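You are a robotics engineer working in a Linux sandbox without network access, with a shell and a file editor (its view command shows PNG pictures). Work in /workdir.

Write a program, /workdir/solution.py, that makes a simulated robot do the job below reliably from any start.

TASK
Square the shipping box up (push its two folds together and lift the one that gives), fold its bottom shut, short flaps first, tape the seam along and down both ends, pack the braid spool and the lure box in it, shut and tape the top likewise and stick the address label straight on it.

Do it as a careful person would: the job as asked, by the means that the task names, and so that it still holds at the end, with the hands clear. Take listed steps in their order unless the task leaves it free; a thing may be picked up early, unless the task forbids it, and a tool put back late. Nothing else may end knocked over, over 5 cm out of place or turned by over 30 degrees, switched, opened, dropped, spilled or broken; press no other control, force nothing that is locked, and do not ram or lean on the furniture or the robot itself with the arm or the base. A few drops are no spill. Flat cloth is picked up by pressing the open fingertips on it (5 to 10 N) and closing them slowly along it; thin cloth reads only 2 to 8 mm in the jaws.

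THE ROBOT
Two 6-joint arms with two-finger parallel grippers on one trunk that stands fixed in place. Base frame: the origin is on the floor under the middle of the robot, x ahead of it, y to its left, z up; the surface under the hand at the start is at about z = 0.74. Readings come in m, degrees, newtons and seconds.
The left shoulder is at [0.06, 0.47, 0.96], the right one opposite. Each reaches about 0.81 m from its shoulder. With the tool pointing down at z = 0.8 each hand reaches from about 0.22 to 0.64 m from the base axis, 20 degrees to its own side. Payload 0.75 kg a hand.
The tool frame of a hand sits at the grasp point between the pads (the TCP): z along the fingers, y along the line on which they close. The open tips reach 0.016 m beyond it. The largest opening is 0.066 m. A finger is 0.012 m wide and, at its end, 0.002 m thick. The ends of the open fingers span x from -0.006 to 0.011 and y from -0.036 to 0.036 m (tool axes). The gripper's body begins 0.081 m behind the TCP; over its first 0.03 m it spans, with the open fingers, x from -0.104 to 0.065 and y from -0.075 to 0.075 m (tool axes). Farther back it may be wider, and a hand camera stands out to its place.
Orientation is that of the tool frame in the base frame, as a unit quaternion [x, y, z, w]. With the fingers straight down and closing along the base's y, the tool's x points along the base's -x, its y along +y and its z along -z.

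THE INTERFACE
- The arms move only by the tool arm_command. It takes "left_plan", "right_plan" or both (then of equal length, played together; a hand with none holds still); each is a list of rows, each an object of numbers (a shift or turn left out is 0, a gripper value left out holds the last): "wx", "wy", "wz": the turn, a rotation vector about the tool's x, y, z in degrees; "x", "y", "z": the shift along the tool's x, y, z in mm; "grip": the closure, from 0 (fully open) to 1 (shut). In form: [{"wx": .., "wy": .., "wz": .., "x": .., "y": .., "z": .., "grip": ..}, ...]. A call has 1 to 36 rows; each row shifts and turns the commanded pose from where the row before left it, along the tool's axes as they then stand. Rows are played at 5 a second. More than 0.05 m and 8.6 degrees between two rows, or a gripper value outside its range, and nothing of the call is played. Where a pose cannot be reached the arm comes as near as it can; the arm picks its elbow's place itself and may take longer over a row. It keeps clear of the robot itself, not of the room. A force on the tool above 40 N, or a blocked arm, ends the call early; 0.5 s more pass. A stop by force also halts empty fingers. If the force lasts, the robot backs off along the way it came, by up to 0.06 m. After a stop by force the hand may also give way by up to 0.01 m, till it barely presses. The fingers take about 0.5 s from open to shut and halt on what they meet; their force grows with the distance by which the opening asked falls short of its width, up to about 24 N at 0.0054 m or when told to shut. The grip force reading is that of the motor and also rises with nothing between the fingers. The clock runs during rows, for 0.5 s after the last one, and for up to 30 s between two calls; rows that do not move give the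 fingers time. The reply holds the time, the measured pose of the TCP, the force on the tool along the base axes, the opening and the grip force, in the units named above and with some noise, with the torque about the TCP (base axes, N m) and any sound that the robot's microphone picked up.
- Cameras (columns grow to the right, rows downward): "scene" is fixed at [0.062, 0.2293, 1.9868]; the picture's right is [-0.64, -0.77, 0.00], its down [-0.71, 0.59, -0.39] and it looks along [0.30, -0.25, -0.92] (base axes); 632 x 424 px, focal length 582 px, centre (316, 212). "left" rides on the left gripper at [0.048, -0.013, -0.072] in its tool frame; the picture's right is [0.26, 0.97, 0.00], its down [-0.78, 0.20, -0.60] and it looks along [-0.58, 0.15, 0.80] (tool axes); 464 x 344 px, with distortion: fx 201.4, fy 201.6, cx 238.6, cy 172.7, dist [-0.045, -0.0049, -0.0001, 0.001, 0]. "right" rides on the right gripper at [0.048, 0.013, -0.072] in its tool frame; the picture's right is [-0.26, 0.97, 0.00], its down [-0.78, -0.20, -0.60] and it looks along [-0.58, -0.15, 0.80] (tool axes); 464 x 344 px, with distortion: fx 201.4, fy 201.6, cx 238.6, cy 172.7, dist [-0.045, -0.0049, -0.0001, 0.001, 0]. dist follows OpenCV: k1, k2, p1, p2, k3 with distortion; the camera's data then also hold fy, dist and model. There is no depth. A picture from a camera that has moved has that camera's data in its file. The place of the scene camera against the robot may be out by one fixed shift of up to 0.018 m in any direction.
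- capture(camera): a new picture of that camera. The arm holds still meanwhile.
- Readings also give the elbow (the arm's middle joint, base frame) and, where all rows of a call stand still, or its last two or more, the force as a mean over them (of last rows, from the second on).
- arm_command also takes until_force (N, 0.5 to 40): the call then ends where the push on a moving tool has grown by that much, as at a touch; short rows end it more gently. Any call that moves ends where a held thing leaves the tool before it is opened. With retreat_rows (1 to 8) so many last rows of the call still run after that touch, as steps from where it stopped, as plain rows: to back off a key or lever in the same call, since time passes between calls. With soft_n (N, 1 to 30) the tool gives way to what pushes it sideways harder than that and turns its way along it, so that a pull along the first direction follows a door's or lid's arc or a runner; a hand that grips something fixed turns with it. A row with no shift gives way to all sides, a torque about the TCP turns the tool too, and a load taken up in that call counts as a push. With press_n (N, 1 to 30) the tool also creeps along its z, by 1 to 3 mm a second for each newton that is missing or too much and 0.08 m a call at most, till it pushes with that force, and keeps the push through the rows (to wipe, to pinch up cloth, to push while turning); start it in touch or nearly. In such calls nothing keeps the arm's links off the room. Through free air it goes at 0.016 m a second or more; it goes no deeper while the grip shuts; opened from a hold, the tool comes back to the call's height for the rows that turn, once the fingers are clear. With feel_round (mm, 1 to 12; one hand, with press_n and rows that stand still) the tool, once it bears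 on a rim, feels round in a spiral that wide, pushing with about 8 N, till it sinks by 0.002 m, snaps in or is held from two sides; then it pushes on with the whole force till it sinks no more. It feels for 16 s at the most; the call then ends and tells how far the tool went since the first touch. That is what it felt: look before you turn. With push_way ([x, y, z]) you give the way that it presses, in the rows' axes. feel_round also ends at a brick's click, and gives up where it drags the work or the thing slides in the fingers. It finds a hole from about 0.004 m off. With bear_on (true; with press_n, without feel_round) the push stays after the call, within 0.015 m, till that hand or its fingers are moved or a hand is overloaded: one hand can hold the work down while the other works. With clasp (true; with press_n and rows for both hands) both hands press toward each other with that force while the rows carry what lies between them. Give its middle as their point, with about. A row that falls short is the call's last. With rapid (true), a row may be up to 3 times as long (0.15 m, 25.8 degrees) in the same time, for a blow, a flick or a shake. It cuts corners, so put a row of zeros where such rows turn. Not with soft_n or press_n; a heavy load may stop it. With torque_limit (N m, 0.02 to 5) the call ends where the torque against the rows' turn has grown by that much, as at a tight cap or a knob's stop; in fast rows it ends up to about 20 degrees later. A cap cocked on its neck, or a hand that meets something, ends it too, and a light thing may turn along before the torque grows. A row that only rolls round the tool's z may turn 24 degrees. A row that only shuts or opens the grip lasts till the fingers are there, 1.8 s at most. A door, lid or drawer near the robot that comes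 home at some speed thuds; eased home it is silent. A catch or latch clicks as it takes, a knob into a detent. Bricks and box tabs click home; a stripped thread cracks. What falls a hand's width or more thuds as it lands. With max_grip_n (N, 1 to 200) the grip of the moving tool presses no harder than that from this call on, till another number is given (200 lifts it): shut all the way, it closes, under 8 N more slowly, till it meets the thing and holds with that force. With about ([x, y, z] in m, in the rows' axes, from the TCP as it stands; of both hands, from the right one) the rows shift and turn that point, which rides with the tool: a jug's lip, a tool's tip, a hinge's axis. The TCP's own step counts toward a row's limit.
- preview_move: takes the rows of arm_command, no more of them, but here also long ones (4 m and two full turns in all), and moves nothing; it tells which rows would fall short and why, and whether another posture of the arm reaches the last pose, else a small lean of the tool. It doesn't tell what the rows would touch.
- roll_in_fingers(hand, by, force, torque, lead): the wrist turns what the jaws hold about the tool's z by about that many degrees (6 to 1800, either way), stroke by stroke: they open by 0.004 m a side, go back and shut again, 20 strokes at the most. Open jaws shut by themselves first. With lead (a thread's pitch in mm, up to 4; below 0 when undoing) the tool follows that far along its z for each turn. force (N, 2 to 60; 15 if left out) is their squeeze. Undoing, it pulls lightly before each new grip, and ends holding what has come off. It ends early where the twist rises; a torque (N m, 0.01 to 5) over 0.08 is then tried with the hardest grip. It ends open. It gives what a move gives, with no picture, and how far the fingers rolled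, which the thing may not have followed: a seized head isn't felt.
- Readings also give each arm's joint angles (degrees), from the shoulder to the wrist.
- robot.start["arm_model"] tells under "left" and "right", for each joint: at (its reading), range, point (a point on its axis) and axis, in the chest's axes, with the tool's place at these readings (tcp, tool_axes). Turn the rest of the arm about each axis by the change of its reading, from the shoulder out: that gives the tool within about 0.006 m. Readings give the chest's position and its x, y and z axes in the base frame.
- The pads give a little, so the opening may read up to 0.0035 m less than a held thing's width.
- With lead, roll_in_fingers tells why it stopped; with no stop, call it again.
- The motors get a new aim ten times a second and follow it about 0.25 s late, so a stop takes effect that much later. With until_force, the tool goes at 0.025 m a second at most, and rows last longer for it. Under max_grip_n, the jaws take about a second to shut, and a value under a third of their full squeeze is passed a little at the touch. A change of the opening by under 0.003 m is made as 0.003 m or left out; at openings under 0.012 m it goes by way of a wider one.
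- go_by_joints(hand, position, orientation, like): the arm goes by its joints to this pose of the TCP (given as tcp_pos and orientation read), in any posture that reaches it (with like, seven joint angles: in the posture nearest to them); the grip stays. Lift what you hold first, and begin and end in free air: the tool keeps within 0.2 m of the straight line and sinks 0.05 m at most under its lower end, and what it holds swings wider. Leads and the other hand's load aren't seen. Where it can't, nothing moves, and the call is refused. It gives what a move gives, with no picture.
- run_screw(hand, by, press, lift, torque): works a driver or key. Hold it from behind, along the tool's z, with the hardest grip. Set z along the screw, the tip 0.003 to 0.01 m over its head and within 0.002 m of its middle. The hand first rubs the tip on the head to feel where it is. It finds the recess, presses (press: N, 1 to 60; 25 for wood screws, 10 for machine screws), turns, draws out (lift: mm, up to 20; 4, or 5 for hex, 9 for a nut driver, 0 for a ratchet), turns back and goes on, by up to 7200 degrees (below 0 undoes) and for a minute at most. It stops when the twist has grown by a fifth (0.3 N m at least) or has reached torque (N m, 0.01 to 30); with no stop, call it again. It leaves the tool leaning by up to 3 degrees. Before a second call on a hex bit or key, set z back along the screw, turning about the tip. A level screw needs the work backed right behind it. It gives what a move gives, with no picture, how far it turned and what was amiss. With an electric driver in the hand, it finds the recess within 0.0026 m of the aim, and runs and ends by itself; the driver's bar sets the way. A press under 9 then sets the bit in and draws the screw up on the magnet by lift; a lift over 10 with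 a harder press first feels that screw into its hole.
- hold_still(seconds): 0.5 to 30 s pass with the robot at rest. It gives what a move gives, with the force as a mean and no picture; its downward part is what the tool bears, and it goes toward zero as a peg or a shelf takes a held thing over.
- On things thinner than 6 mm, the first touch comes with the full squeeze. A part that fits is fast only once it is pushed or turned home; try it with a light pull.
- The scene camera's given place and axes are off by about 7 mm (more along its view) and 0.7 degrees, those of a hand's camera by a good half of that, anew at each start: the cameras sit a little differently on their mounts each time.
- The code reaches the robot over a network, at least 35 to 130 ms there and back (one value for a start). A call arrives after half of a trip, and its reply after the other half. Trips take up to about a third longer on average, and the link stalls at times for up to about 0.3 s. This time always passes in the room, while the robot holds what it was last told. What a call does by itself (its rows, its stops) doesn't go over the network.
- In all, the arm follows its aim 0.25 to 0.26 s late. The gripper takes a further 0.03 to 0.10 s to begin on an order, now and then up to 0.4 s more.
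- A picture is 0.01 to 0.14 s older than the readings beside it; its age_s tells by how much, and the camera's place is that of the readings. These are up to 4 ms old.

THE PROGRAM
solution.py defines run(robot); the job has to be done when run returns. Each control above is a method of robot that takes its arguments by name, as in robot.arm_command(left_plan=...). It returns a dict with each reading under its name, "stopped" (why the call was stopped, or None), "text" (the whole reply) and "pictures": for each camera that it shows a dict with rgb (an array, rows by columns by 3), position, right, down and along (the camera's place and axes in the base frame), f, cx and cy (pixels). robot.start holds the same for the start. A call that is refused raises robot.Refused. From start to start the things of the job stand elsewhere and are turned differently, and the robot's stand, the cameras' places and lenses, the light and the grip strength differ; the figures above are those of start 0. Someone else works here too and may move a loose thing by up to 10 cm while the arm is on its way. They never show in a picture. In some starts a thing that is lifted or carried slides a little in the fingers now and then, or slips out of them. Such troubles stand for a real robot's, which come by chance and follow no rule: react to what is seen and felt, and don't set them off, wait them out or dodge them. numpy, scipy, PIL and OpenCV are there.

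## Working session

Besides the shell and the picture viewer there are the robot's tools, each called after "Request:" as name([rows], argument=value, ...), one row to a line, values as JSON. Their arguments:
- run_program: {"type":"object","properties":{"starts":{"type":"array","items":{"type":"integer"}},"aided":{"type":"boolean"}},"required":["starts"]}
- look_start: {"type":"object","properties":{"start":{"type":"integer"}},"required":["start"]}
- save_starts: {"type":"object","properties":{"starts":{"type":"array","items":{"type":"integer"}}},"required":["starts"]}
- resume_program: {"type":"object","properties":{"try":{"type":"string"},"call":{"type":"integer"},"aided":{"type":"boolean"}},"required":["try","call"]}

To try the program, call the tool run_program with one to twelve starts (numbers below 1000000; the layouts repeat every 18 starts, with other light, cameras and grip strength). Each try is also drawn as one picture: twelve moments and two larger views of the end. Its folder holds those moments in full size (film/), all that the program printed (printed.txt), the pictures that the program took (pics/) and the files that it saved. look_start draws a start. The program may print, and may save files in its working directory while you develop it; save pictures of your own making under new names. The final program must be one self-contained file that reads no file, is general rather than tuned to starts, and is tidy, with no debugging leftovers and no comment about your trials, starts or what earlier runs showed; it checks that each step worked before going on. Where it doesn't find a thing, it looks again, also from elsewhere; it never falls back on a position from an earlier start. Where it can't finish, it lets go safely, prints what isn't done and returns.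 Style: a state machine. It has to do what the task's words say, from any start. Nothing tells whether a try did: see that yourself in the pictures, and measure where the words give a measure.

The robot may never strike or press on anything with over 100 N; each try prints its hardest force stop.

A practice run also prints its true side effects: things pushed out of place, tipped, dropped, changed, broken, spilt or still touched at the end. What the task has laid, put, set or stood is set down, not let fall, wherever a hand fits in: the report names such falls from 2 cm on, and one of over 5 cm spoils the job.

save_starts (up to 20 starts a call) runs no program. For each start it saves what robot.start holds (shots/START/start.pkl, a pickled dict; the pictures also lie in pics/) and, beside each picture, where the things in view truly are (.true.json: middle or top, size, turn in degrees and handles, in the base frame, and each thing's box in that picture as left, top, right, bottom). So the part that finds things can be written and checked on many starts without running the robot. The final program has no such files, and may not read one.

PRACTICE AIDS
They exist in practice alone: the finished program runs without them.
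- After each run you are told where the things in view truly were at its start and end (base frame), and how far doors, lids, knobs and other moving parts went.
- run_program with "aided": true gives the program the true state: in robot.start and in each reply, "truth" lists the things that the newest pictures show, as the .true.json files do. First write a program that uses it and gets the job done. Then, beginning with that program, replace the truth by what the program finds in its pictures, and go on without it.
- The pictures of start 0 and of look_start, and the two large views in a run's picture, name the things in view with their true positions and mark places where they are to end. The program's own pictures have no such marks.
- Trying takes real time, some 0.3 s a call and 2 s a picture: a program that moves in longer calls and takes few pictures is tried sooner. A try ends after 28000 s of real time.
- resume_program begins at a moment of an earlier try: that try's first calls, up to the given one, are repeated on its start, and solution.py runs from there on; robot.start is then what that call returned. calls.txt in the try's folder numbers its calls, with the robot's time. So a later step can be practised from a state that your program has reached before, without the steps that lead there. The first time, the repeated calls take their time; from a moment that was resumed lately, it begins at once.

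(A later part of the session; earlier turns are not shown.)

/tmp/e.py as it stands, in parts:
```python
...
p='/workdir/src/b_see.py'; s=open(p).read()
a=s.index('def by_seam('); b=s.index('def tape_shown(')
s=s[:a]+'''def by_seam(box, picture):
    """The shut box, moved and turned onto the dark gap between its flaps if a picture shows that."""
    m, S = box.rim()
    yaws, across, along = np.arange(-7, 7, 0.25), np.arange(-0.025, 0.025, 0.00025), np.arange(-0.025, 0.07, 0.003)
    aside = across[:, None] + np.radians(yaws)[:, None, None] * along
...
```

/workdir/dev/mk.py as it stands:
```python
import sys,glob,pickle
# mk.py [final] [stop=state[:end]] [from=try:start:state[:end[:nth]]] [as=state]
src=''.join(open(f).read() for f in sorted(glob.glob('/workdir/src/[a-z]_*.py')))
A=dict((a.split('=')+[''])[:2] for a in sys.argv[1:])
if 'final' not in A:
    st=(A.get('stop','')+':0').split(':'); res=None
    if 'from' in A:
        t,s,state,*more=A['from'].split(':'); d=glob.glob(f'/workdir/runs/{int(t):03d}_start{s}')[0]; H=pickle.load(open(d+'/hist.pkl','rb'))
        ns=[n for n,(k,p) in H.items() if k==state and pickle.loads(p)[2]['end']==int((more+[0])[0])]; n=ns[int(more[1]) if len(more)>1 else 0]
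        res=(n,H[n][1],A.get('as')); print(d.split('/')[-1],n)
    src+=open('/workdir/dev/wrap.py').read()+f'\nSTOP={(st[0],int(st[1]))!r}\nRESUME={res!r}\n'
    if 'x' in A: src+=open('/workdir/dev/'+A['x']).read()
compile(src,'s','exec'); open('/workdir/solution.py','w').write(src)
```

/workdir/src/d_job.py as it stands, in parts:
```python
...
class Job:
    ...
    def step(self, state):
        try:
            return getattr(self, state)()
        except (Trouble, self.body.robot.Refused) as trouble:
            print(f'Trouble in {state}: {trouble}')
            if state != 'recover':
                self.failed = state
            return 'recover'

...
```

View /tmp/b.png

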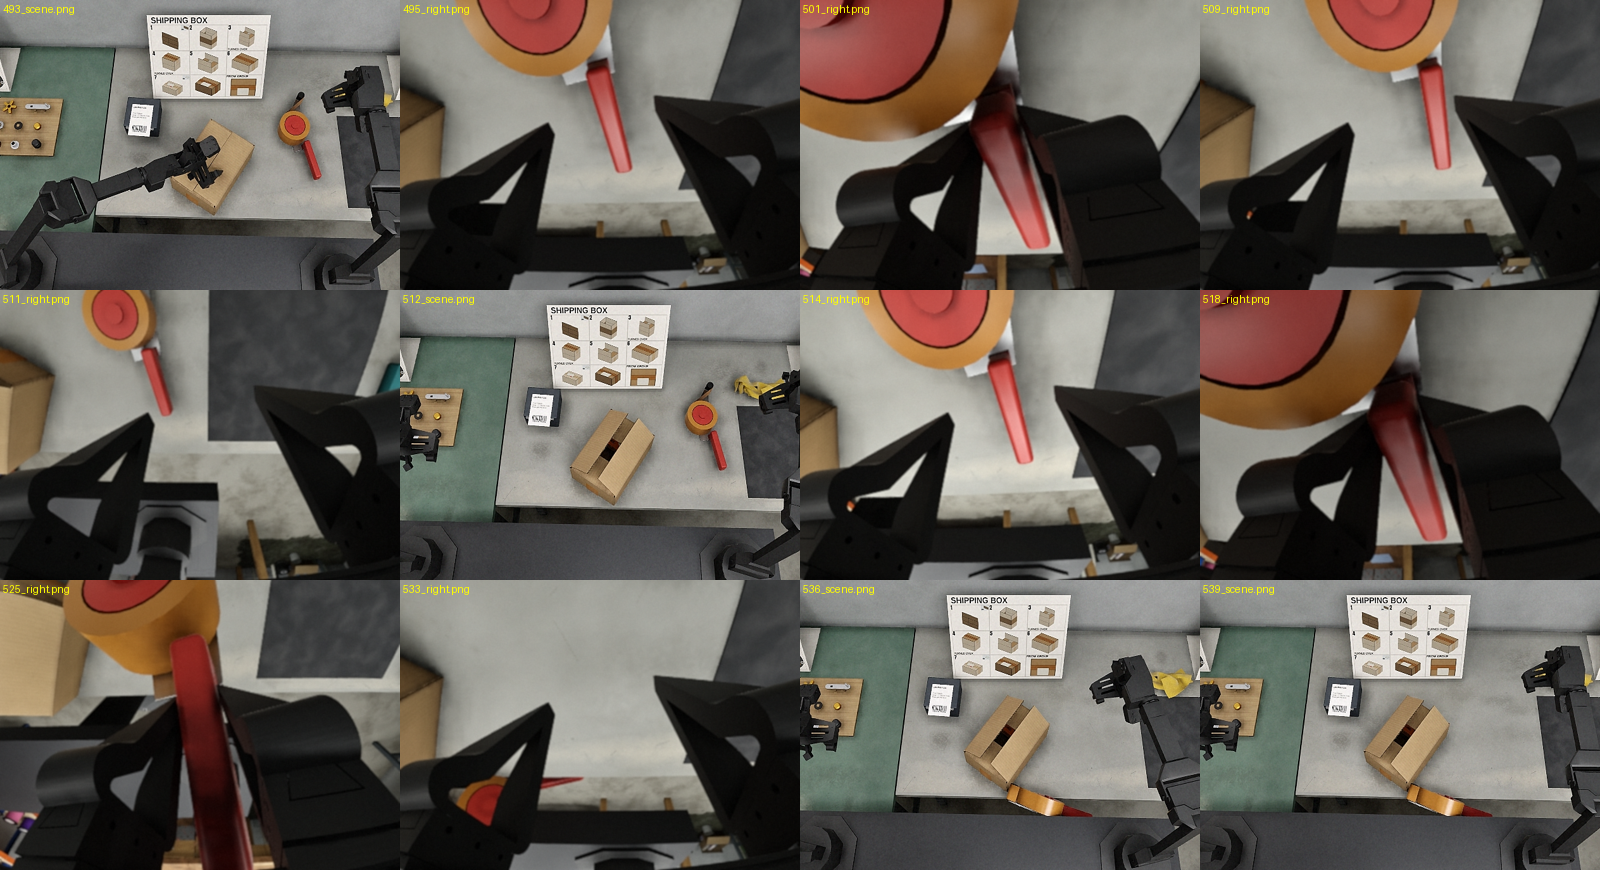

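View /tmp/a.png

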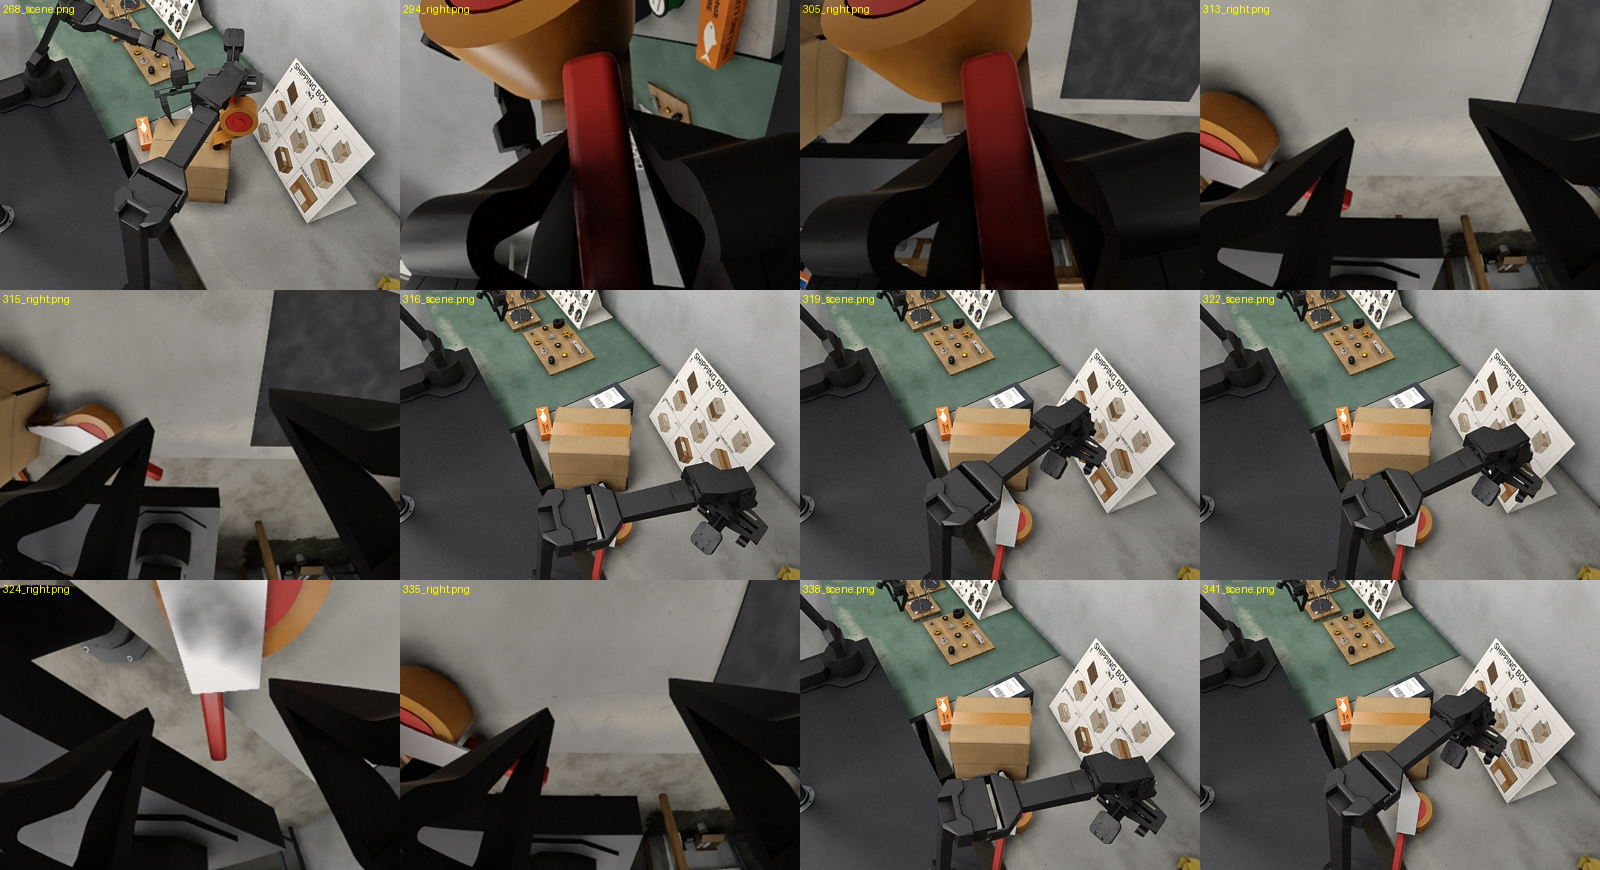

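```bash
cd /workdir && for d in runs/1[1-5]*_start*; do if grep -q "left the tool\|not in the hand" $d/printed.txt 2>/dev/null; then echo "$d: $(grep -h 'left the tool\|not in the hand' $d/printed.txt | sed 's/Trouble in //; s/: stopped in row / r/; s/ hand).*//' | tr '\n' ';') => $(tail -1 $d/printed.txt | cut -c1-70)"; fi; done; ls -d runs/1[1-5]*_start* | cut -d/ -f2 | cut -d_ -f1 | uniq -c | awk '{printf "%s:%s ",$2,$1}'; cat dev/wrap.py; cat dev/X
```

```text
runs/110_start45: pick_item r7 (left; => The box is packed, taped and labelled.
runs/111_start42: fetch_gun r14 (right; => Not done: tape the top, stick the label on
runs/111_start54: fetch_gun r18 (right; => The box is packed, taped and labelled.
runs/116_start54: fetch_gun r8 (right;return_gun r5 (right; => Not done: tape the top, stick the label on, put the tape gun back
runs/116_start65: pick_item r5 (left; => Not done: fold the top shut, tape the top, stick the label on
runs/122_start81: pick_item r7 (left; => Not done: pack the box, fold the top shut, tape the top, stick the lab
runs/125_start85: return_gun r5 (right; => The box is packed, taped and labelled.
runs/125_start90: fetch_gun r17 (right; => The box is packed, taped and labelled.
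runs/126_start211: fetch_gun r17 (right; => The box is packed, taped and labelled.
runs/127_start215: return_gun r4 (right; => The box is packed, taped and labelled.
runs/127_start223: fetch_gun r13 (right; => The box is packed, taped and labelled.
runs/137_start228: fetch_gun r13 (right; => Not done: tape the bottom, pack the box, fold the top shut, tape the t
runs/137_start232: start_tape: the gun is not in the hand;fetch_gun r9 (right; => Not done: stick the label on
runs/142_start245: return_gun r4 (right; => The box is packed, taped and labelled.
runs/147_start241: pick_item r5 (left; => The box is packed, taped and labelled.
runs/147_start42: fetch_gun r11 (right; => The box is packed, taped and labelled.
runs/155_start265: return_gun r6 (right; => Not done: pack the box, fold the top shut, tape the top, stick the lab
runs/155_start268: fetch_gun r12 (right;return_gun r1 (right; => Not done: tape the top, stick the label on, put the tape gun back
110:10 111:12 112:1 113:1 114:1 115:8 116:8 117:1 118:1 119:1 120:12 121:1 122:12 123:1 124:1 125:12 126:12 127:12 128:4 129:1 130:1 131:1 132:1 133:1 134:1 135:1 136:1 137:12 138:1 139:1 140:10 141:1 142:12 143:1 144:1 145:1 146:1 147:10 148:12 154:10 155:12 
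# ======== development wrapper
import pickle,time
np.set_printoptions(suppress=True,linewidth=200)
LOG=open('log.txt','w')
def log(*a): print(*a,file=LOG,flush=True)
class D: n=0; truth=[]; job=None; hist={}; pics=[]; cpu=0
def mm(v): return ' '.join(str(int(round(x*1000))) for x in v)
def thing(name): return next((t for t in D.truth or [] if t['name']==name),None)
def true_box():
    T=D.truth or []
    W={t['name'].split()[2]:t for t in T if t['name'].startswith('shipping box') and t['name'].endswith('wall') and 'axis' in t}
    F={t['name'].split()[2]+t['name'].split()[3][0]:t for t in T if t['name'].startswith('shipping box') and t['name'].endswith('flap')}
    if not W or not F: return None
    k,w=next(iter(W.items())); x=-unit(w['axis']); al=w['now'] if k!='back' else 180-w['now']; fl=np.full(8,np.nan); out=[]
    for name,t in F.items():
        ax=unit(t['axis']); ax=unit(ax-x*(ax@x)); side=name[:-1]; s=1 if name[-1]=='b' else -1; tdir=ax*s
        fl[(0 if s>0 else 4)+('front','left','back','right').index(side)]=t['now']
        y={'front':tdir,'back':-tdir,'left':rot(x,-(180-al))@tdir,'right':rot(x,al)@tdir}[side]
        B=np.column_stack([x,y,np.cross(x,y)]); d=V(0,-cosd(al),sind(al))*0.17; n=V(0,sind(al),cosd(al))*0.002
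        m={'front':V(0,0,-.002),'back':d+V(0,0,0.002),'left':V(0,.12,0)+d/2+n,'right':V(0,-.12,0)+d/2-n}[side]
        out.append((V(*t['pivot'])-B@(m-d/2+V(-s*(0.051 if side in('front','back') else 0.047),0,0)),B))
    u,_,vt=np.linalg.svd(sum(o[1] for o in out))
    b=Box(np.mean([o[0] for o in out],0),u@vt,al,fl)
    return Box(b.middle,b.axes@rot(Z,180),180-al,fl[[4,7,6,5,0,3,2,1]]) if b.axes[2,0]>0.5 else b
def fl(b): return ' '.join('?' if np.isnan(v) else f'{v:.0f}' for v in b.flaps)
def boxline(b): return f"{mm(b.middle)} yaw {heading(b.axes[:,1]):.0f} up {b.axes[2,0]:.2f} c{b.corner:.0f} [{fl(b)}]"
def true_gun(tool,shift=0):
    t=thing('red tape gun')
    if not t: return None
    P,R=tool; c=V(*t['centre'])+shift; h=V(*t['handles'][0])+shift; gy=-R[:,1]; d=c-h; gx=unit(d-gy*(d@gy)); gz=np.cross(gx,gy)
    de=math.degrees(math.atan2(d@gy,d@gx))-10.4; G=rot(gz,de)@np.column_stack([gx,gy,gz])
    return c+G@V(-0.05,-0.017,0),G,math.degrees(math.atan2(gx@R[:,0],gx@R[:,2])),de
_call=Body.call; D.was=''
def call(self,name,**kw):
    r=_call(self,name,**kw); D.n+=1
    if 'truth' in r: D.truth=r['truth']
    if name=='capture': log(f"#{D.n} cap {kw['camera']}"); return r
    hands=[h for h in HANDS if h+'_plan' in kw or kw.get('hand')==h]
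    o=f"#{D.n} t{r['t']:.0f}"
    for h in hands: o+=f" |{h[0]} {mm(self.pose(h)[0])} e {mm(self.lag(h))} F {' '.join(f'{v:.0f}' for v in r[h+'_ft_force'])} w{self.opening(h)*1000:.1f} g{r[h+'_grip_force']:.0f}"
    if 'right' in hands and 0.015<self.opening('right')<0.03 and thing('red tape gun'):
        tool=self.pose('right'); g=true_gun(tool,getattr(D.job,'dev_shift',0)); o+=f" GUN {mm(tool[1].T@(g[0]-tool[0]))} psi {g[2]:.0f} de {g[3]:.0f}"
        b=true_box()
        if b and g[0][2]>0.9:
            m=b.middle+0.051*Z+getattr(D.job,'dev_shift',0); S=rot(Z,wrap(heading(b.axes[:,1])+35,180)-35); gx=S.T@g[1][:,0]
            o+=f" Q {mm(S.T@(g[0]+g[1]@V(0.19,-0.033,0.003)-m))} tilt {math.degrees(math.atan2(gx[0],-gx[2])):.0f} off {math.degrees(math.asin(gx[1])):.0f}"
    for h,(a,b) in D.worst.items():
        if a<8: o+=f" SING{h[0]} {a:.0f}"
        if b<3: o+=f" LIM{h[0]} {b:.0f}"
    D.worst={}
    b=true_box(); now=boxline(b) if b else ''
    if D.job and D.job.state in('pick_item','place_item','pick_label','lay_label','press_label','make_room','turn_over'):
        for k in (['address label'] if 'label' in D.job.state else ['braid spool','lure box']):
            t=thing(k); v=t and f" {k[:1].upper()} {mm(t['centre'])} y{t['yaw']:.0f} t{t['tilt']:.0f}"
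            if v and v!=D.__dict__.get(k): o+=v; setattr(D,k,v)
    if now!=D.was: o+=' || '+now
    D.was=now; log(o)
    extra=[l for l in r['text'].split('\n') if not l.startswith(('t:','left_','right_','chest','left joints','right joints','stops so far','stopped in'))]
    if extra or r['stopped']: log('    !!',str(r['stopped'])[:150],str(extra)[:260])
    return r
Body.call=call
_aim=Arm.aim; D.worst={}
def aim(self,pose):
    r=_aim(self,pose); a,b=D.worst.get(self.hand,(99,99)); D.worst[self.hand]=min(a,self.q[4]),min(b,margin(self.hand,pose)); return r
Arm.aim=aim
_take=Eyes.take
def take(self,*cams):
    ps=_take(self,*cams)
    for p in ps: pickle.dump((p.camera,np.clip(p.rgb,0,255).astype('u1'),p.f,p.centre,p.pose,getattr(p,'tool',None),p.screens,D.truth),open(f'p{D.n-len(ps)+1+ps.index(p):04d}.pkl','wb'))
    return ps
Eyes.take=take
_fit=Shape.fit
def fit(self,pictures,values,spread,*a,**k):
    r=_fit(self,pictures,values,spread,*a,**k); log(f"      fit {self.colour} share {r[1]:.2f}"); return r
Shape.fit=fit
_see=Job.see_box
def see(self,*a,**k):
    b=_see(self,*a,**k); t=true_box()
    if t and not hasattr(self,'dev_shift'): self.dev_shift=(b.middle-t.middle)*V(1,1,0)
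    log('      seen',boxline(b),*(('ERR',mm(b.middle-t.middle),turn_of(b.axes@t.axes.T).round(1),f'c{b.corner-t.corner:.0f}') if t else ())); return b
Job.see_box=see
_roller=Job.see_roller
def roller(self,*a):
    r=_roller(self,*a); log('      roller',mm(r),'held',mm(self.held[0]),round(math.degrees(math.acos(self.held[1][2,0]))),'aside',round(self.aside*1000)); return r
Job.see_roller=roller
_tfit=Thing.refit
def tfit(self,*a):
    r=_tfit(self,*a); log('      thing',mm(r[0][0]),round(heading(r[0][1][:,0]))); return r
Thing.refit=tfit
_gas=Job.gripped_as_seen
def gas(self,hand,thing,pose):
    f=thing.fit; o=[]
    def g(*a):
        r=f(*a); o.append(f"{(r[0][0]-pose[0])@pose[1][:,0]*1000:.0f}/{r[1]:.2f}"); return r
    thing.fit=g; r=_gas(self,hand,thing,pose); del thing.fit; log('      GAS',hand,*o,r); return r
Job.gripped_as_seen=gas
_ts=tape_shown
def tape_shown(p,rim,a,d):
    r=_ts(p,rim,a,d)
    if not r: log('      TAPE missing',round(a*1000),round(d*1000),r)
    return r
_step=Job.step
def step(self,state):
    robot=self.body.robot; last=self.body.last; self.body.robot=None; self.body.last=None
    D.hist[D.n]=(state,pickle.dumps(Job.__dict__ and flatten(self))); self.body.robot=robot; self.body.last=last; pickle.dump(D.hist,open('hist.pkl','wb'))
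    log(f"== {state} end {self.end} at call {D.n} cpu {time.process_time():.0f}")
    if state==STOP[0] and self.end==STOP[1]: return None
    r=_step(self,state)
    if r=='recover': log('   TROUBLE in',state)
    if state=='survey':
        for k,e in self.eyes.errors.items(): log('   ',k,(e*np.where(np.abs(Eyes.ARM_SPREAD[-len(e):])<0.1,1000,1)).round(1))
    return r
Job.step=step
def flatten(o):
    if type(o).__name__ in('Job','Body','Eyes','Arm','Box','Gun'): return ('@',type(o).__name__,{k:flatten(v) for k,v in o.__dict__.items() if not(isinstance(o,Eyes) and k=='body') and k not in('seen','pictures')})
    if isinstance(o,Item): return ('@item',(list(ITEMS)+sum(FALLEN.values(),[])).index(o))
    if isinstance(o,dict): return {k:flatten(v) for k,v in o.items()}
    return o
def restore(o,into=None):
    if isinstance(o,tuple) and len(o)==3 and isinstance(o[0],str) and o[0]=='@':
        x=into if into is not None else object.__new__(globals()[o[1]])
        for k,v in o[2].items():
            if k not in('robot','last'): setattr(x,k,restore(v,getattr(x,k,None) if k in('body','eyes') else None))
        return x
    if isinstance(o,tuple) and o and isinstance(o[0],str) and o[0]=='@item': return (list(ITEMS)+sum(FALLEN.values(),[]))[o[1]]
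    if isinstance(o,dict): return {k:restore(v) for k,v in o.items()}
    return o
def run(robot):
    D.truth=robot.start.get('truth')
    if RESUME:
        D.n=RESUME[0]
        if 'left_tcp_pos' not in robot.start: robot.start=robot.hold_still(seconds=0.5); D.n+=1
    job=D.job=Job(robot)
    if RESUME:
        job.dev_shift=V(-0.006,0.001,0)
        restore(pickle.loads(RESUME[1]),job); job.visits[job.state,job.end+job.packed]-=1; job.state=RESUME[2] or job.state
    try: job.run()
    except Exception as e:
        import traceback; log(traceback.format_exc()); print('EXC',repr(e)[:200])
#!/bin/bash
awk -v lo=$3 -v hi=$4 '/^#/{n=substr($1,2)+0} n>=lo&&n<=hi' /workdir/runs/$1_start$2/log.txt | grep -v ' cap \|  fit \|roller' | sed -E 's/ t[0-9]+ \|r [-0-9]+ [-0-9]+ [-0-9]+//; s/ \|\|.*//; s/ +!! None//; s/ F [-0-9]* [-0-9]* [-0-9]*//; s/GUN //' | sed -E ':a;N;$!ba;s/\n \[.heard: ([a-z, ]*).\]/ <\1>/g' | cut -c1-130
```

```bash
cd /workdir && cat > /tmp/slips.py <<'E'
import glob,sys
from PIL import Image,ImageDraw
out=[]
for d in sys.argv[1:]:
    d='/workdir/runs/'+d
    calls=[l.split() for l in open(d+'/calls.txt')]
    pics=[p for p in sorted(glob.glob(d+'/pics/*.png')) if not p.split('/')[-1].startswith('000')]
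    k=0; want=False; n=0
    for c in calls:
        if c[3]=='go_by_joints' and float(c[1])>400: want={'right','scene'}
        if c[3]=='capture':
            if k<len(pics) and want:
                cam=pics[k].split('_')[-1][:-4]
                if cam in want and n<4: out.append((d.split('/')[-1],pics[k])); want=want-{cam}; n+=1
            k+=1
c=6; W,H=300,215; S=Image.new('RGB',(c*W,-(-len(out)//c)*H))
for i,(d,k) in enumerate(out):
    im=Image.open(k).convert('RGB').resize((W,H)); ImageDraw.Draw(im).text((3,3),d+' '+k.split('/')[-1][:3],fill='yellow'); S.paste(im,(i%c*W,i//c*H))
S.save('/tmp/a.png')
E
python3 /tmp/slips.py 111_start42 116_start54 125_start85 125_start90 126_start211 127_start215 127_start223 137_start228 137_start232 142_start245 147_start42
```

```text
(no output)
```

View /tmp/a.png

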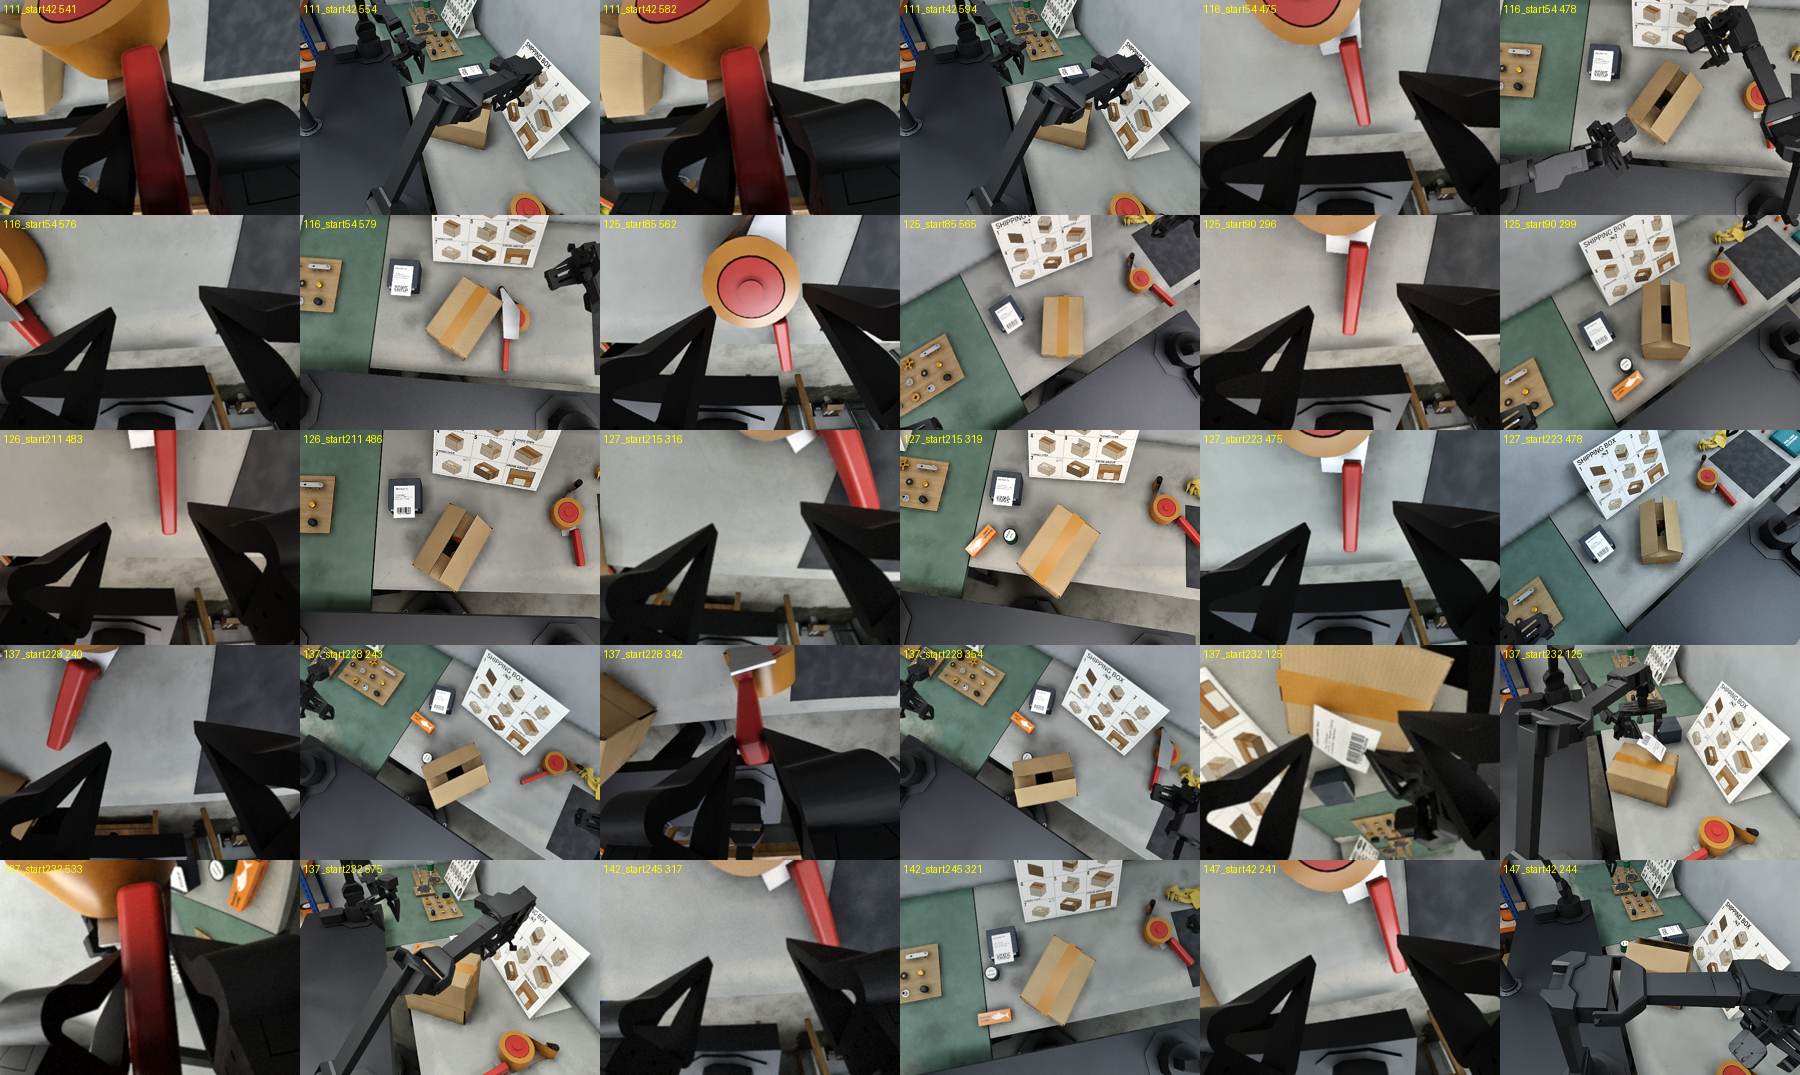

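```bash
cd /workdir && python3 dev/mk.py stop=pick_label:1
```

```text
(no output)
```

Request:
run_program(starts=[265,268,267,260], aided=true)

```text
start 265: the program ran to its end; ended at 1219 s after 647 calls; force stops 0; side effects: none; picture: runs/156_start265/film.png
truly, at the start (base frame, m): braid spool middle [0.429, 0.101, 0.76], turned 48.0 degrees; shipping box inside top [0.414, -0.137, 0.828], turned -84.0 degrees; lure box middle [0.316, 0.144, 0.757], turned 75.0 degrees; address label middle [0.55, 0.08, 0.815], turned -87.0 degrees; shipping box left bottom flap middle [0.366, -0.106, 0.749], turned to 0.0 degrees (shut 90.0, open 0.0); shipping box front bottom flap middle [0.365, -0.142, 0.742], turned to 0.0 degrees (shut 90.0, open 0.0); shipping box left wall middle [0.455, -0.097, 0.749], turned to 2.0 degrees (shut 90.0, open 0.0); shipping box back bottom flap middle [0.383, -0.311, 0.752], turned to 0.0 degrees (shut 90.0, open 0.0); label feeder middle [0.576, 0.081, 0.777], turned -87.0 degrees; shipping box back wall middle [0.476, -0.301, 0.752], turned to 178.0 degrees (shut 90.0, open 0.0); shipping box left top flap middle [0.545, -0.088, 0.749], turned to 0.0 degrees (shut 90.0, open 0.0); shipping box front top flap middle [0.552, -0.122, 0.742], turned to 0.0 degrees (shut 90.0, open 0.0); black crank grip middle [0.48, 0.435, 0.766], turned -90.0 degrees; shipping box back top flap middle [0.569, -0.291, 0.752], turned to 0.0 degrees (shut 90.0, open 0.0)
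truly, at the end (base frame, m): shipping box middle [0.44, -0.029, 0.792], turned -32.0 degrees; address label middle [0.55, 0.08, 0.815], turned -87.0 degrees; shipping box right top flap middle [0.462, -0.147, 0.839], turned to 90.0 degrees (shut 90.0, open 0.0); shipping box right wall middle [0.499, -0.169, 0.792], turned to 87.9 degrees (shut 90.0, open 0.0); shipping box left top flap middle [0.33, -0.061, 0.839], turned to 90.0 degrees (shut 90.0, open 0.0); shipping box left wall middle [0.293, -0.039, 0.792], turned to 87.9 degrees (shut 90.0, open 0.0); shipping box back top flap middle [0.375, -0.142, 0.843], turned to 90.2 degrees (shut 90.0, open 0.0); shipping box front top flap middle [0.417, -0.065, 0.843], turned to 90.3 degrees (shut 90.0, open 0.0); shipping box back wall middle [0.352, -0.179, 0.792], turned to 92.1 degrees (shut 90.0, open 0.0); leaflet middle [0.75, -0.236, 0.873], turned -98.0 degrees; label feeder middle [0.576, 0.081, 0.777], turned -87.0 degrees; red tape gun middle [0.45, -0.522, 0.769], turned 15.0 degrees
truly, parts that move: shipping box left bottom flap turns from 90 (shut) to 0 (open) degrees: 0 at the start, 0 to 143.7 on the way, 89.7 at the end; shipping box front bottom flap turns from 90 (shut) to 0 (open) degrees: 0 at the start, -11.5 to 90.3 on the way, 90 at the end; shipping box left wall turns from 90 (shut) to 0 (open) degrees: 2 at the start, 2 to 135 on the way, 87.9 at the end; shipping box back bottom flap turns from 90 (shut) to 0 (open) degrees: 0 at the start, -13.2 to 90.3 on the way, 90 at the end; shipping box back wall turns from 90 (shut) to 0 (open) degrees: 178 at the start, 45 to 178 on the way, 92.1 at the end; shipping box left top flap turns from 90 (shut) to 0 (open) degrees: 0 at the start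, -1.5 to 143.4 on the way, 90 at the end; shipping box front top flap turns from 90 (shut) to 0 (open) degrees: 0 at the start, 0 to 90.3 on the way, 90.3 at the end; shipping box back top flap turns from 90 (shut) to 0 (open) degrees: 0 at the start, -1.7 to 90.3 on the way, 90.2 at the end
Trouble in pick_item: stopped in row 5 (left hand): the held thing left the tool; the commanded pose is now the measured one
Not done: stick the label on

start 268: the program ran to its end; ended at 925 s after 407 calls; force stops 0; side effects: none; picture: runs/156_start268/film.png
truly, at the start (base frame, m): shipping box middle [0.463, -0.074, 0.742], turned -73.0 degrees; braid spool middle [0.438, 0.17, 0.76], turned 127.0 degrees; shipping box inside top [0.42, -0.087, 0.828], turned -73.0 degrees; lure box middle [0.329, 0.174, 0.757], turned -110.0 degrees; address label middle [0.553, 0.155, 0.815], turned -93.0 degrees; shipping box front bottom flap middle [0.373, -0.101, 0.742], turned to 0.0 degrees (shut 90.0, open 0.0); shipping box left bottom flap middle [0.367, -0.066, 0.749], turned to 0.0 degrees (shut 90.0, open 0.0); shipping box left wall middle [0.453, -0.04, 0.749], turned to 2.0 degrees (shut 90.0, open 0.0); shipping box back bottom flap middle [0.423, -0.263, 0.752], turned to 0.0 degrees (shut 90.0, open 0.0); shipping box back wall middle [0.513, -0.236, 0.752], turned to 178.0 degrees (shut 90.0, open 0.0); shipping box left top flap middle [0.539, -0.014, 0.749], turned to 0.0 degrees (shut 90.0, open 0.0); shipping box front top flap middle [0.553, -0.046, 0.742], turned to 0.0 degrees (shut 90.0, open 0.0); shipping box back top flap middle [0.602, -0.209, 0.752], turned to 0.0 degrees (shut 90.0, open 0.0); red tape gun middle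 [0.524, -0.423, 0.769], turned 3.0 degrees; label feeder middle [0.579, 0.153, 0.777], turned -93.0 degrees; leaflet middle [0.774, -0.082, 0.873], turned -89.0 degrees
truly, at the end (base frame, m): shipping box middle [0.427, -0.036, 0.876], turned 148.0 degrees; braid spool middle [0.438, 0.17, 0.76], turned 127.0 degrees; shipping box inside top [0.38, -0.109, 0.921], turned 148.0 degrees; lure box middle [0.329, 0.174, 0.757], turned -110.0 degrees; address label middle [0.553, 0.155, 0.815], turned -93.0 degrees; red tape gun middle [0.43, -0.41, 0.789], turned -63.0 degrees; black crank grip middle [0.48, 0.535, 0.766], turned -90.0 degrees; shipping box back bottom flap middle [0.357, -0.156, 0.953], turned to 53.4 degrees (shut 90.0, open 0.0); shipping box back wall middle [0.338, -0.185, 0.876], turned to 88.3 degrees (shut 90.0, open 0.0); gold cap nut middle [0.55, 0.55, 0.757], turned -90.0 degrees; shipping box left bottom flap middle [0.448, -0.154, 0.924], turned to 88.8 degrees (shut 90.0, open 0.0); black drag washer middle [0.55, 0.62, 0.759], turned -90.0 degrees; shipping box left wall middle [0.485, -0.176, 0.876], turned to 91.7 degrees (shut 90.0, open 0.0); shipping box back top flap middle [0.338, -0.185, 0.783], turned to -0.4 degrees (shut 90.0, open 0.0)
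truly, parts that move: shipping box front bottom flap turns from 90 (shut) to 0 (open) degrees: 0 at the start, -11.2 to 90.3 on the way, 53.4 at the end; shipping box left bottom flap turns from 90 (shut) to 0 (open) degrees: 0 at the start, 0 to 144.3 on the way, 88.8 at the end; shipping box left wall turns from 90 (shut) to 0 (open) degrees: 2 at the start, 2 to 135 on the way, 91.7 at the end; shipping box back bottom flap turns from 90 (shut) to 0 (open) degrees: 0 at the start, -12.6 to 90.3 on the way, 53.4 at the end; shipping box back wall turns from 90 (shut) to 0 (open) degrees: 178 at the start, 45 to 178 on the way, 88.3 at the end; shipping box left top flap turns from 90 (shut) to 0 (open) degrees: 0 at the start, -1.4 to 0 on the way, -0.1 at the end; shipping box front top flap turns from 90 (shut) to 0 (open) degrees: 0 at the start, 0 to 7.6 on the way, 1.7 at the end; shipping box back top flap turns from 90 (shut) to 0 (open) degrees: 0 at the start, -3.4 to 1.5 on the way, -0.4 at the end
Trouble in fetch_gun: stopped in row 7 (right hand): the held thing left the tool; the commanded pose is now the measured one
Trouble in right_gun: stopped in row 36 (right hand): the held thing left the tool; the commanded pose is now the measured one
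Not done: tape the bottom, pack the box, fold the top shut, tape the top, stick the label on, put the tape gun back

start 267: the program ran to its end; ended at 1110 s after 609 calls; force stops 0; side effects: none; picture: runs/156_start267/film.png
truly, at the start (base frame, m): shipping box middle [0.433, -0.046, 0.742], turned -99.0 degrees; braid spool middle [0.493, 0.196, 0.76], turned 94.0 degrees; shipping box inside top [0.389, -0.039, 0.828], turned -99.0 degrees; lure box middle [0.34, 0.194, 0.757], turned -90.0 degrees; address label middle [0.642, 0.171, 0.815], turned -92.0 degrees; shipping box front bottom flap middle [0.34, -0.032, 0.742], turned to 0.0 degrees (shut 90.0, open 0.0); shipping box back bottom flap middle [0.313, -0.199, 0.752], turned to 0.0 degrees (shut 90.0, open 0.0); shipping box left bottom flap middle [0.349, 0.003, 0.749], turned to 0.0 degrees (shut 90.0, open 0.0); shipping box back wall middle [0.406, -0.214, 0.752], turned to 178.0 degrees (shut 90.0, open 0.0); shipping box left wall middle [0.438, -0.012, 0.749], turned to 2.0 degrees (shut 90.0, open 0.0); shipping box front top flap middle [0.525, -0.061, 0.742], turned to 0.0 degrees (shut 90.0, open 0.0); shipping box left top flap middle [0.527, -0.026, 0.749], turned to 0.0 degrees (shut 90.0, open 0.0); shipping box back top flap middle [0.498, -0.229, 0.752], turned to 0.0 degrees (shut 90.0, open 0.0); black crank grip middle [0.48, 0.535, 0.766], turned -90.0 degrees; label feeder middle [0.668, 0.171, 0.777], turned -92.0 degrees; gold cap nut middle [0.55, 0.55, 0.757], turned -90.0 degrees
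truly, at the end (base frame, m): shipping box middle [0.439, -0.028, 0.792], turned -33.0 degrees; address label middle [0.642, 0.171, 0.815], turned -92.0 degrees; shipping box right top flap middle [0.459, -0.146, 0.839], turned to 90.0 degrees (shut 90.0, open 0.0); shipping box right wall middle [0.496, -0.169, 0.792], turned to 88.2 degrees (shut 90.0, open 0.0); shipping box left top flap middle [0.329, -0.058, 0.839], turned to 90.0 degrees (shut 90.0, open 0.0); shipping box left wall middle [0.292, -0.036, 0.792], turned to 88.2 degrees (shut 90.0, open 0.0); shipping box back top flap middle [0.372, -0.14, 0.843], turned to 90.2 degrees (shut 90.0, open 0.0); shipping box front top flap middle [0.416, -0.064, 0.843], turned to 90.3 degrees (shut 90.0, open 0.0); shipping box back wall middle [0.349, -0.176, 0.792], turned to 91.8 degrees (shut 90.0, open 0.0); leaflet middle [0.76, -0.159, 0.873], turned -89.0 degrees; red tape gun middle [0.459, -0.424, 0.769], turned -6.0 degrees; label feeder middle [0.668, 0.171, 0.777], turned -92.0 degrees
truly, parts that move: shipping box front bottom flap turns from 90 (shut) to 0 (open) degrees: 0 at the start, -11.9 to 90.3 on the way, 90 at the end; shipping box back bottom flap turns from 90 (shut) to 0 (open) degrees: 0 at the start, -11.1 to 90.3 on the way, 90 at the end; shipping box left bottom flap turns from 90 (shut) to 0 (open) degrees: 0 at the start, 0 to 144.1 on the way, 89.7 at the end; shipping box back wall turns from 90 (shut) to 0 (open) degrees: 178 at the start, 45 to 178 on the way, 91.8 at the end; shipping box left wall turns from 90 (shut) to 0 (open) degrees: 2 at the start, 2 to 135 on the way, 88.2 at the end; shipping box front top flap turns from 90 (shut) to 0 (open) degrees: 0 at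 the start, -1.2 to 90.3 on the way, 90.3 at the end; shipping box left top flap turns from 90 (shut) to 0 (open) degrees: 0 at the start, -1.5 to 142.9 on the way, 90 at the end; shipping box back top flap turns from 90 (shut) to 0 (open) degrees: 0 at the start, -2.3 to 90.3 on the way, 90.2 at the end
Not done: stick the label on

start 260: the program ran to its end; ended at 1014 s after 524 calls; force stops 0; side effects: none; picture: runs/156_start260/film.png
truly, at the start (base frame, m): braid spool middle [0.464, 0.036, 0.76], turned 100.0 degrees; shipping box inside top [0.405, -0.14, 0.828], turned -90.0 degrees; lure box middle [0.363, 0.125, 0.757], turned -11.0 degrees; address label middle [0.57, 0.09, 0.815], turned -90.0 degrees; shipping box back bottom flap middle [0.356, -0.31, 0.752], turned to 0.0 degrees (shut 90.0, open 0.0); shipping box front bottom flap middle [0.356, -0.14, 0.742], turned to 0.0 degrees (shut 90.0, open 0.0); shipping box left bottom flap middle [0.36, -0.105, 0.749], turned to 0.0 degrees (shut 90.0, open 0.0); shipping box back wall middle [0.45, -0.31, 0.752], turned to 178.0 degrees (shut 90.0, open 0.0); shipping box left wall middle [0.45, -0.105, 0.749], turned to 2.0 degrees (shut 90.0, open 0.0); label feeder middle [0.596, 0.09, 0.777], turned -90.0 degrees; shipping box back top flap middle [0.544, -0.31, 0.752], turned to 0.0 degrees (shut 90.0, open 0.0); shipping box front top flap middle [0.544, -0.14, 0.742], turned to 0.0 degrees (shut 90.0, open 0.0); shipping box left top flap middle [0.54, -0.105, 0.749], turned to 0.0 degrees (shut 90.0, open 0.0); red tape gun middle [0.464, -0.541, 0.769], turned 10.0 degrees; black crank grip middle [0.48, 0.435, 0.766], turned -90.0 degrees
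truly, at the end (base frame, m): shipping box middle [0.436, -0.031, 0.792], turned -33.0 degrees; address label middle [0.57, 0.09, 0.815], turned -90.0 degrees; shipping box right top flap middle [0.457, -0.149, 0.839], turned to 90.0 degrees (shut 90.0, open 0.0); shipping box right wall middle [0.494, -0.171, 0.792], turned to 88.6 degrees (shut 90.0, open 0.0); shipping box left top flap middle [0.325, -0.062, 0.839], turned to 90.0 degrees (shut 90.0, open 0.0); shipping box left wall middle [0.289, -0.04, 0.792], turned to 88.6 degrees (shut 90.0, open 0.0); shipping box back top flap middle [0.369, -0.143, 0.843], turned to 90.2 degrees (shut 90.0, open 0.0); shipping box front top flap middle [0.413, -0.067, 0.843], turned to 90.3 degrees (shut 90.0, open 0.0); shipping box back wall middle [0.346, -0.179, 0.792], turned to 91.4 degrees (shut 90.0, open 0.0); leaflet middle [0.784, -0.225, 0.873], turned -90.0 degrees; label feeder middle [0.596, 0.09, 0.777], turned -90.0 degrees; red tape gun middle [0.465, -0.541, 0.769], turned 9.0 degrees
truly, parts that move: shipping box back bottom flap turns from 90 (shut) to 0 (open) degrees: 0 at the start, -13.4 to 90.3 on the way, 90 at the end; shipping box front bottom flap turns from 90 (shut) to 0 (open) degrees: 0 at the start, -10.6 to 90.3 on the way, 90 at the end; shipping box left bottom flap turns from 90 (shut) to 0 (open) degrees: 0 at the start, 0 to 143.8 on the way, 89.7 at the end; shipping box back wall turns from 90 (shut) to 0 (open) degrees: 178 at the start, 45 to 178 on the way, 91.4 at the end; shipping box left wall turns from 90 (shut) to 0 (open) degrees: 2 at the start, 2 to 135 on the way, 88.6 at the end; shipping box back top flap turns from 90 (shut) to 0 (open) degrees: 0 at the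 start, -1.8 to 90.3 on the way, 90.2 at the end; shipping box front top flap turns from 90 (shut) to 0 (open) degrees: 0 at the start, -0.9 to 90.3 on the way, 90.3 at the end; shipping box left top flap turns from 90 (shut) to 0 (open) degrees: 0 at the start, -1.5 to 142.7 on the way, 90 at the end
Not done: stick the label on
```

```bash
cd /workdir; awk '/== fetch_gun/{f=1} f' runs/156_start268/log.txt | grep -v "  fit " | sed -E 's/ \|\|.*//' | head -120 | cut -c1-150
```

```text
== fetch_gun end 0 at call 248 cpu 29
#249 t526 |r 500 -470 1036 e 0 0 6 F -6 -1 -2 w66.0 g0
#250 cap right
#251 cap scene
      thing 478 -444 769 3
#252 t530 |r 485 -441 861 e 3 2 4 F -1 0 2 w66.0 g0
#253 cap right
      thing 479 -445 769 3
#254 t531 |r 485 -441 823 e 2 3 6 F 1 -0 2 w66.0 g0
#255 t532 |r 484 -446 819 e 2 -2 2 F 0 1 2 w66.0 g0
#256 t533 |r 482 -446 816 e -1 -2 -1 F -2 -1 1 w66.0 g0
#257 t534 |r 482 -444 767 e -1 -1 0 F 1 0 1 w66.0 g0
#258 t539 |r 481 -445 766 e -2 -1 -1 F 1 1 1 w24.7 g10 GUN -5 -2 -3 psi 90 de -10
#259 cap right
      GAS right -2/0.64 -46/0.22 50/0.15 True
#260 t544 |r 566 -426 914 e -2 -2 -3 F -10 -1 -5 w22.1 g9 GUN 8 0 -3 psi 40 de -0 Q 436 -119 -155 tilt 31 off 26
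#261 t546 |r 566 -425 914 e -2 -2 -3 F -11 -2 -5 w21.8 g32 GUN 8 0 -2 psi 40 de -1 Q 436 -122 -156 tilt 31 off 25
#262 t548 |r 443 -446 1040 e 44 4 -30 F 4 0 2 w0.0 g26
    !! stopped in row 7 (right hand): the held thing left the tool; the commanded pose is now the measured one []
   TROUBLE in fetch_gun
== recover end 0 at call 262 cpu 33
#263 t551 |l 383 -80 1099 e -3 3 30 F 0 -0 -4 w65.5 g0 |r 442 -448 1196 e -1 -2 6 F -8 -0 -7 w0.0 g26
#264 t551 |l 383 -80 1100 e -2 4 30 F 2 -0 -2 w65.5 g0
#265 t552 |r 442 -449 1196 e -1 -3 7 F -8 1 -7 w0.0 g26
== return_gun end 0 at call 265 cpu 33
#266 t554 |l 383 -79 1151 e 0 2 2 F -7 12 -7 w65.5 g0
#267 t558 |l 302 419 1050 e 2 -1 0 F 4 -2 2 w65.5 g0
== check_gun end 0 at call 267 cpu 33
#268 t562 |r 483 -445 866 e 0 -1 -1 F -0 0 2 w66.0 g0
#269 cap right
      thing 479 -445 769 13
== fetch_gun end 0 at call 269 cpu 33
#270 t565 |r 471 -572 1030 e 1 -2 0 F 3 1 -2 w66.0 g0
#271 cap right
#272 cap scene
      thing 305 -388 769 8
      thing 296 -364 769 27
== right_gun end 0 at call 272 cpu 37
#273 t576 |r 363 -425 935 e 116 -36 64 F 6 0 0 w45.8 g0
#274 t582 |r 248 -389 872 e 1 0 1 F 1 -0 3 w45.8 g0
#275 t584 |r 246 -389 770 e 0 0 -1 F 0 -0 2 w45.8 g0
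#276 t587 |r 245 -390 769 e -2 -1 -2 F -0 -1 2 w22.3 g9 GUN -54 -2 6 psi -96 de 1
#277 t594 |r 529 -248 1015 e -3 -2 -2 F -12 -6 -7 w22.1 g9 GUN -2 -1 72 psi -8 de 0 Q 185 -22 -173 tilt 5 off 6
#278 t602 |r 580 -327 1017 e -22 63 1 F -8 -2 -6 w21.8 g10 GUN -2 1 71 psi -6 de 0 Q 320 -99 -171 tilt 4 off -5 LIMr -2
#279 t608 |r 601 -391 1013 e -1 -1 -3 F 13 3 5 w22.3 g11 GUN 1 3 71 psi -6 de -2 Q 349 -187 -173 tilt -3 off -5
#280 t617 |r 384 -448 927 e 86 20 156 F 0 -0 1 w14.2 g1 LIMr -1
    !! stopped in row 36 (right hand): the held thing left the tool; the commanded pose is now the measured one []
   TROUBLE in right_gun
== recover end 0 at call 280 cpu 37
#281 t618 |r 388 -448 923 e 4 0 5 F 1 1 2 w0.0 g26
#282 t619 |r 388 -448 911 e 4 0 4 F -0 1 3 w0.0 g26
#283 t620 |r 388 -449 901 e 4 0 4 F 1 0 3 w0.0 g25
#284 t621 |r 388 -449 891 e 4 -1 4 F 0 0 3 w0.0 g26
#285 t623 |r 389 -449 881 e 4 -1 4 F 2 1 2 w0.0 g26
#286 t624 |r 389 -450 872 e 4 -2 5 F 1 -0 3 w0.0 g25
#287 t625 |r 389 -450 863 e 5 -2 5 F 1 1 2 w0.0 g26
#288 t626 |r 390 -448 855 e 6 0 7 F -1 2 7 w0.0 g26
#289 t628 |r 386 -449 856 e 2 -1 3 F -1 0 -4 w66.0 g0
#290 t631 |r 386 -449 1009 e 2 -1 7 F -0 0 -3 w66.0 g0
#291 t632 |l 302 421 1050 e 2 1 0 F 4 -1 2 w65.5 g0
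#292 t632 |r 386 -449 1010 e 2 -1 8 F -0 1 -3 w66.0 g0
== fetch_gun end 0 at call 292 cpu 37
#293 t634 |r 470 -380 1029 e 0 0 -1 F -5 -2 -2 w66.0 g0 LIMr -4
#294 cap right
#295 cap scene
      thing 373 -292 769 115
      thing 409 -370 769 -65
== fetch_gun end 0 at call 295 cpu 43
#296 t641 |r 501 -472 1030 e 1 -2 0 F -7 -0 -3 w66.0 g0 LIMr -1
#297 cap right
#298 cap scene
      thing 396 -378 769 -74
      thing 407 -372 769 -66
== fetch_gun end 0 at call 298 cpu 49
#299 t649 |r 472 -571 1029 e 2 -1 -1 F 7 -1 0 w66.0 g0
#300 cap right
#301 cap scene
      thing 373 -293 769 121
      thing 417 -367 769 -59
== fetch_gun end 0 at call 301 cpu 55
#302 t657 |r 470 -380 1028 e 0 0 -2 F 8 2 1 w66.0 g0 LIMr -4
#303 cap right
#304 cap scene
      thing 372 -292 769 115
      thing 409 -370 769 -65
== check_tape end 0 at call 304 cpu 61
#305 t670 |l 223 19 1041 e -2 -1 -1 F -2 8 -3 w65.5 g0 |r 515 -250 1054 e 1 -55 29 F -10 -4 -4 w66.0 g0 LIMr -0
#306 t674 |l 223 19 1041 e -2 -1 -1 F -2 8 -2 w65.5 g0 |r 513 -196 1021 e 0 0 -4 F 14 6 3 w66.0 g0
#307 cap scene
#308 cap left
#309 cap right
      seen 388 -100 876 yaw -30 up -1.00 c87 [56 90 53 90 0 0 0 0] ERR 2 -1 0 [ 0.   0.  -0.2] c-2
      TAPE missing -100 0 False
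      TAPE missing -60 0 False
      TAPE missing -20 0 False
      TAPE missing 20 0 False
      TAPE missing 60 0 False
      TAPE missing 100 0 False
      TAPE missing -122 14 False
      TAPE missing -122 30 False
      TAPE missing -122 47 False
      TAPE missing 122 14 False
      TAPE missing 122 30 False
      TAPE missing 122 47 False
== hold_flaps end 0 at call 309 cpu 64
#310 t683 |r 300 -521 1081 e 0 -1 1 F 4 -0 3 w66.0 g0 LIMr 3
#311 t686 |l 391 -94 1011 e 1 1 2 F -6 9 -2 w65.5 g0
#312 t687 |l 392 -96 986 e 2 -1 8 F 1 -1 4 w65.8 g0
#313 t688 |l 391 -96 969 e 0 0 6 F 1 -2 7 w65.5 g0
#314 t689 |l 389 -99 959 e -1 -3 10 F -0 -3 8 w65.5 g0
#315 t690 |l 389 -98 948 e -1 -3 10 F 0 -2 10 w65.5 g0
#316 t691 |l 396 -97 946 e 6 -1 17 F 2 -4 12 w65.5 g0
== check_flaps end 0 at call 316 cpu 64
#317 cap scene
      seen 387 -99 876 yaw -30 up -1.00 c87 [90 90 90 90 0 0 0 0] ERR 1 -1 0 [ 0.   0.  -0.3] c-2
== fetch_gun end 0 at call 317 cpu 64
#318 t698 |r 500 -469 1031 e 0 1 1 F -6 -1 -1 w66.0 g0
#319 cap right
#320 cap scene
      thing 397 -380 769 -74
```

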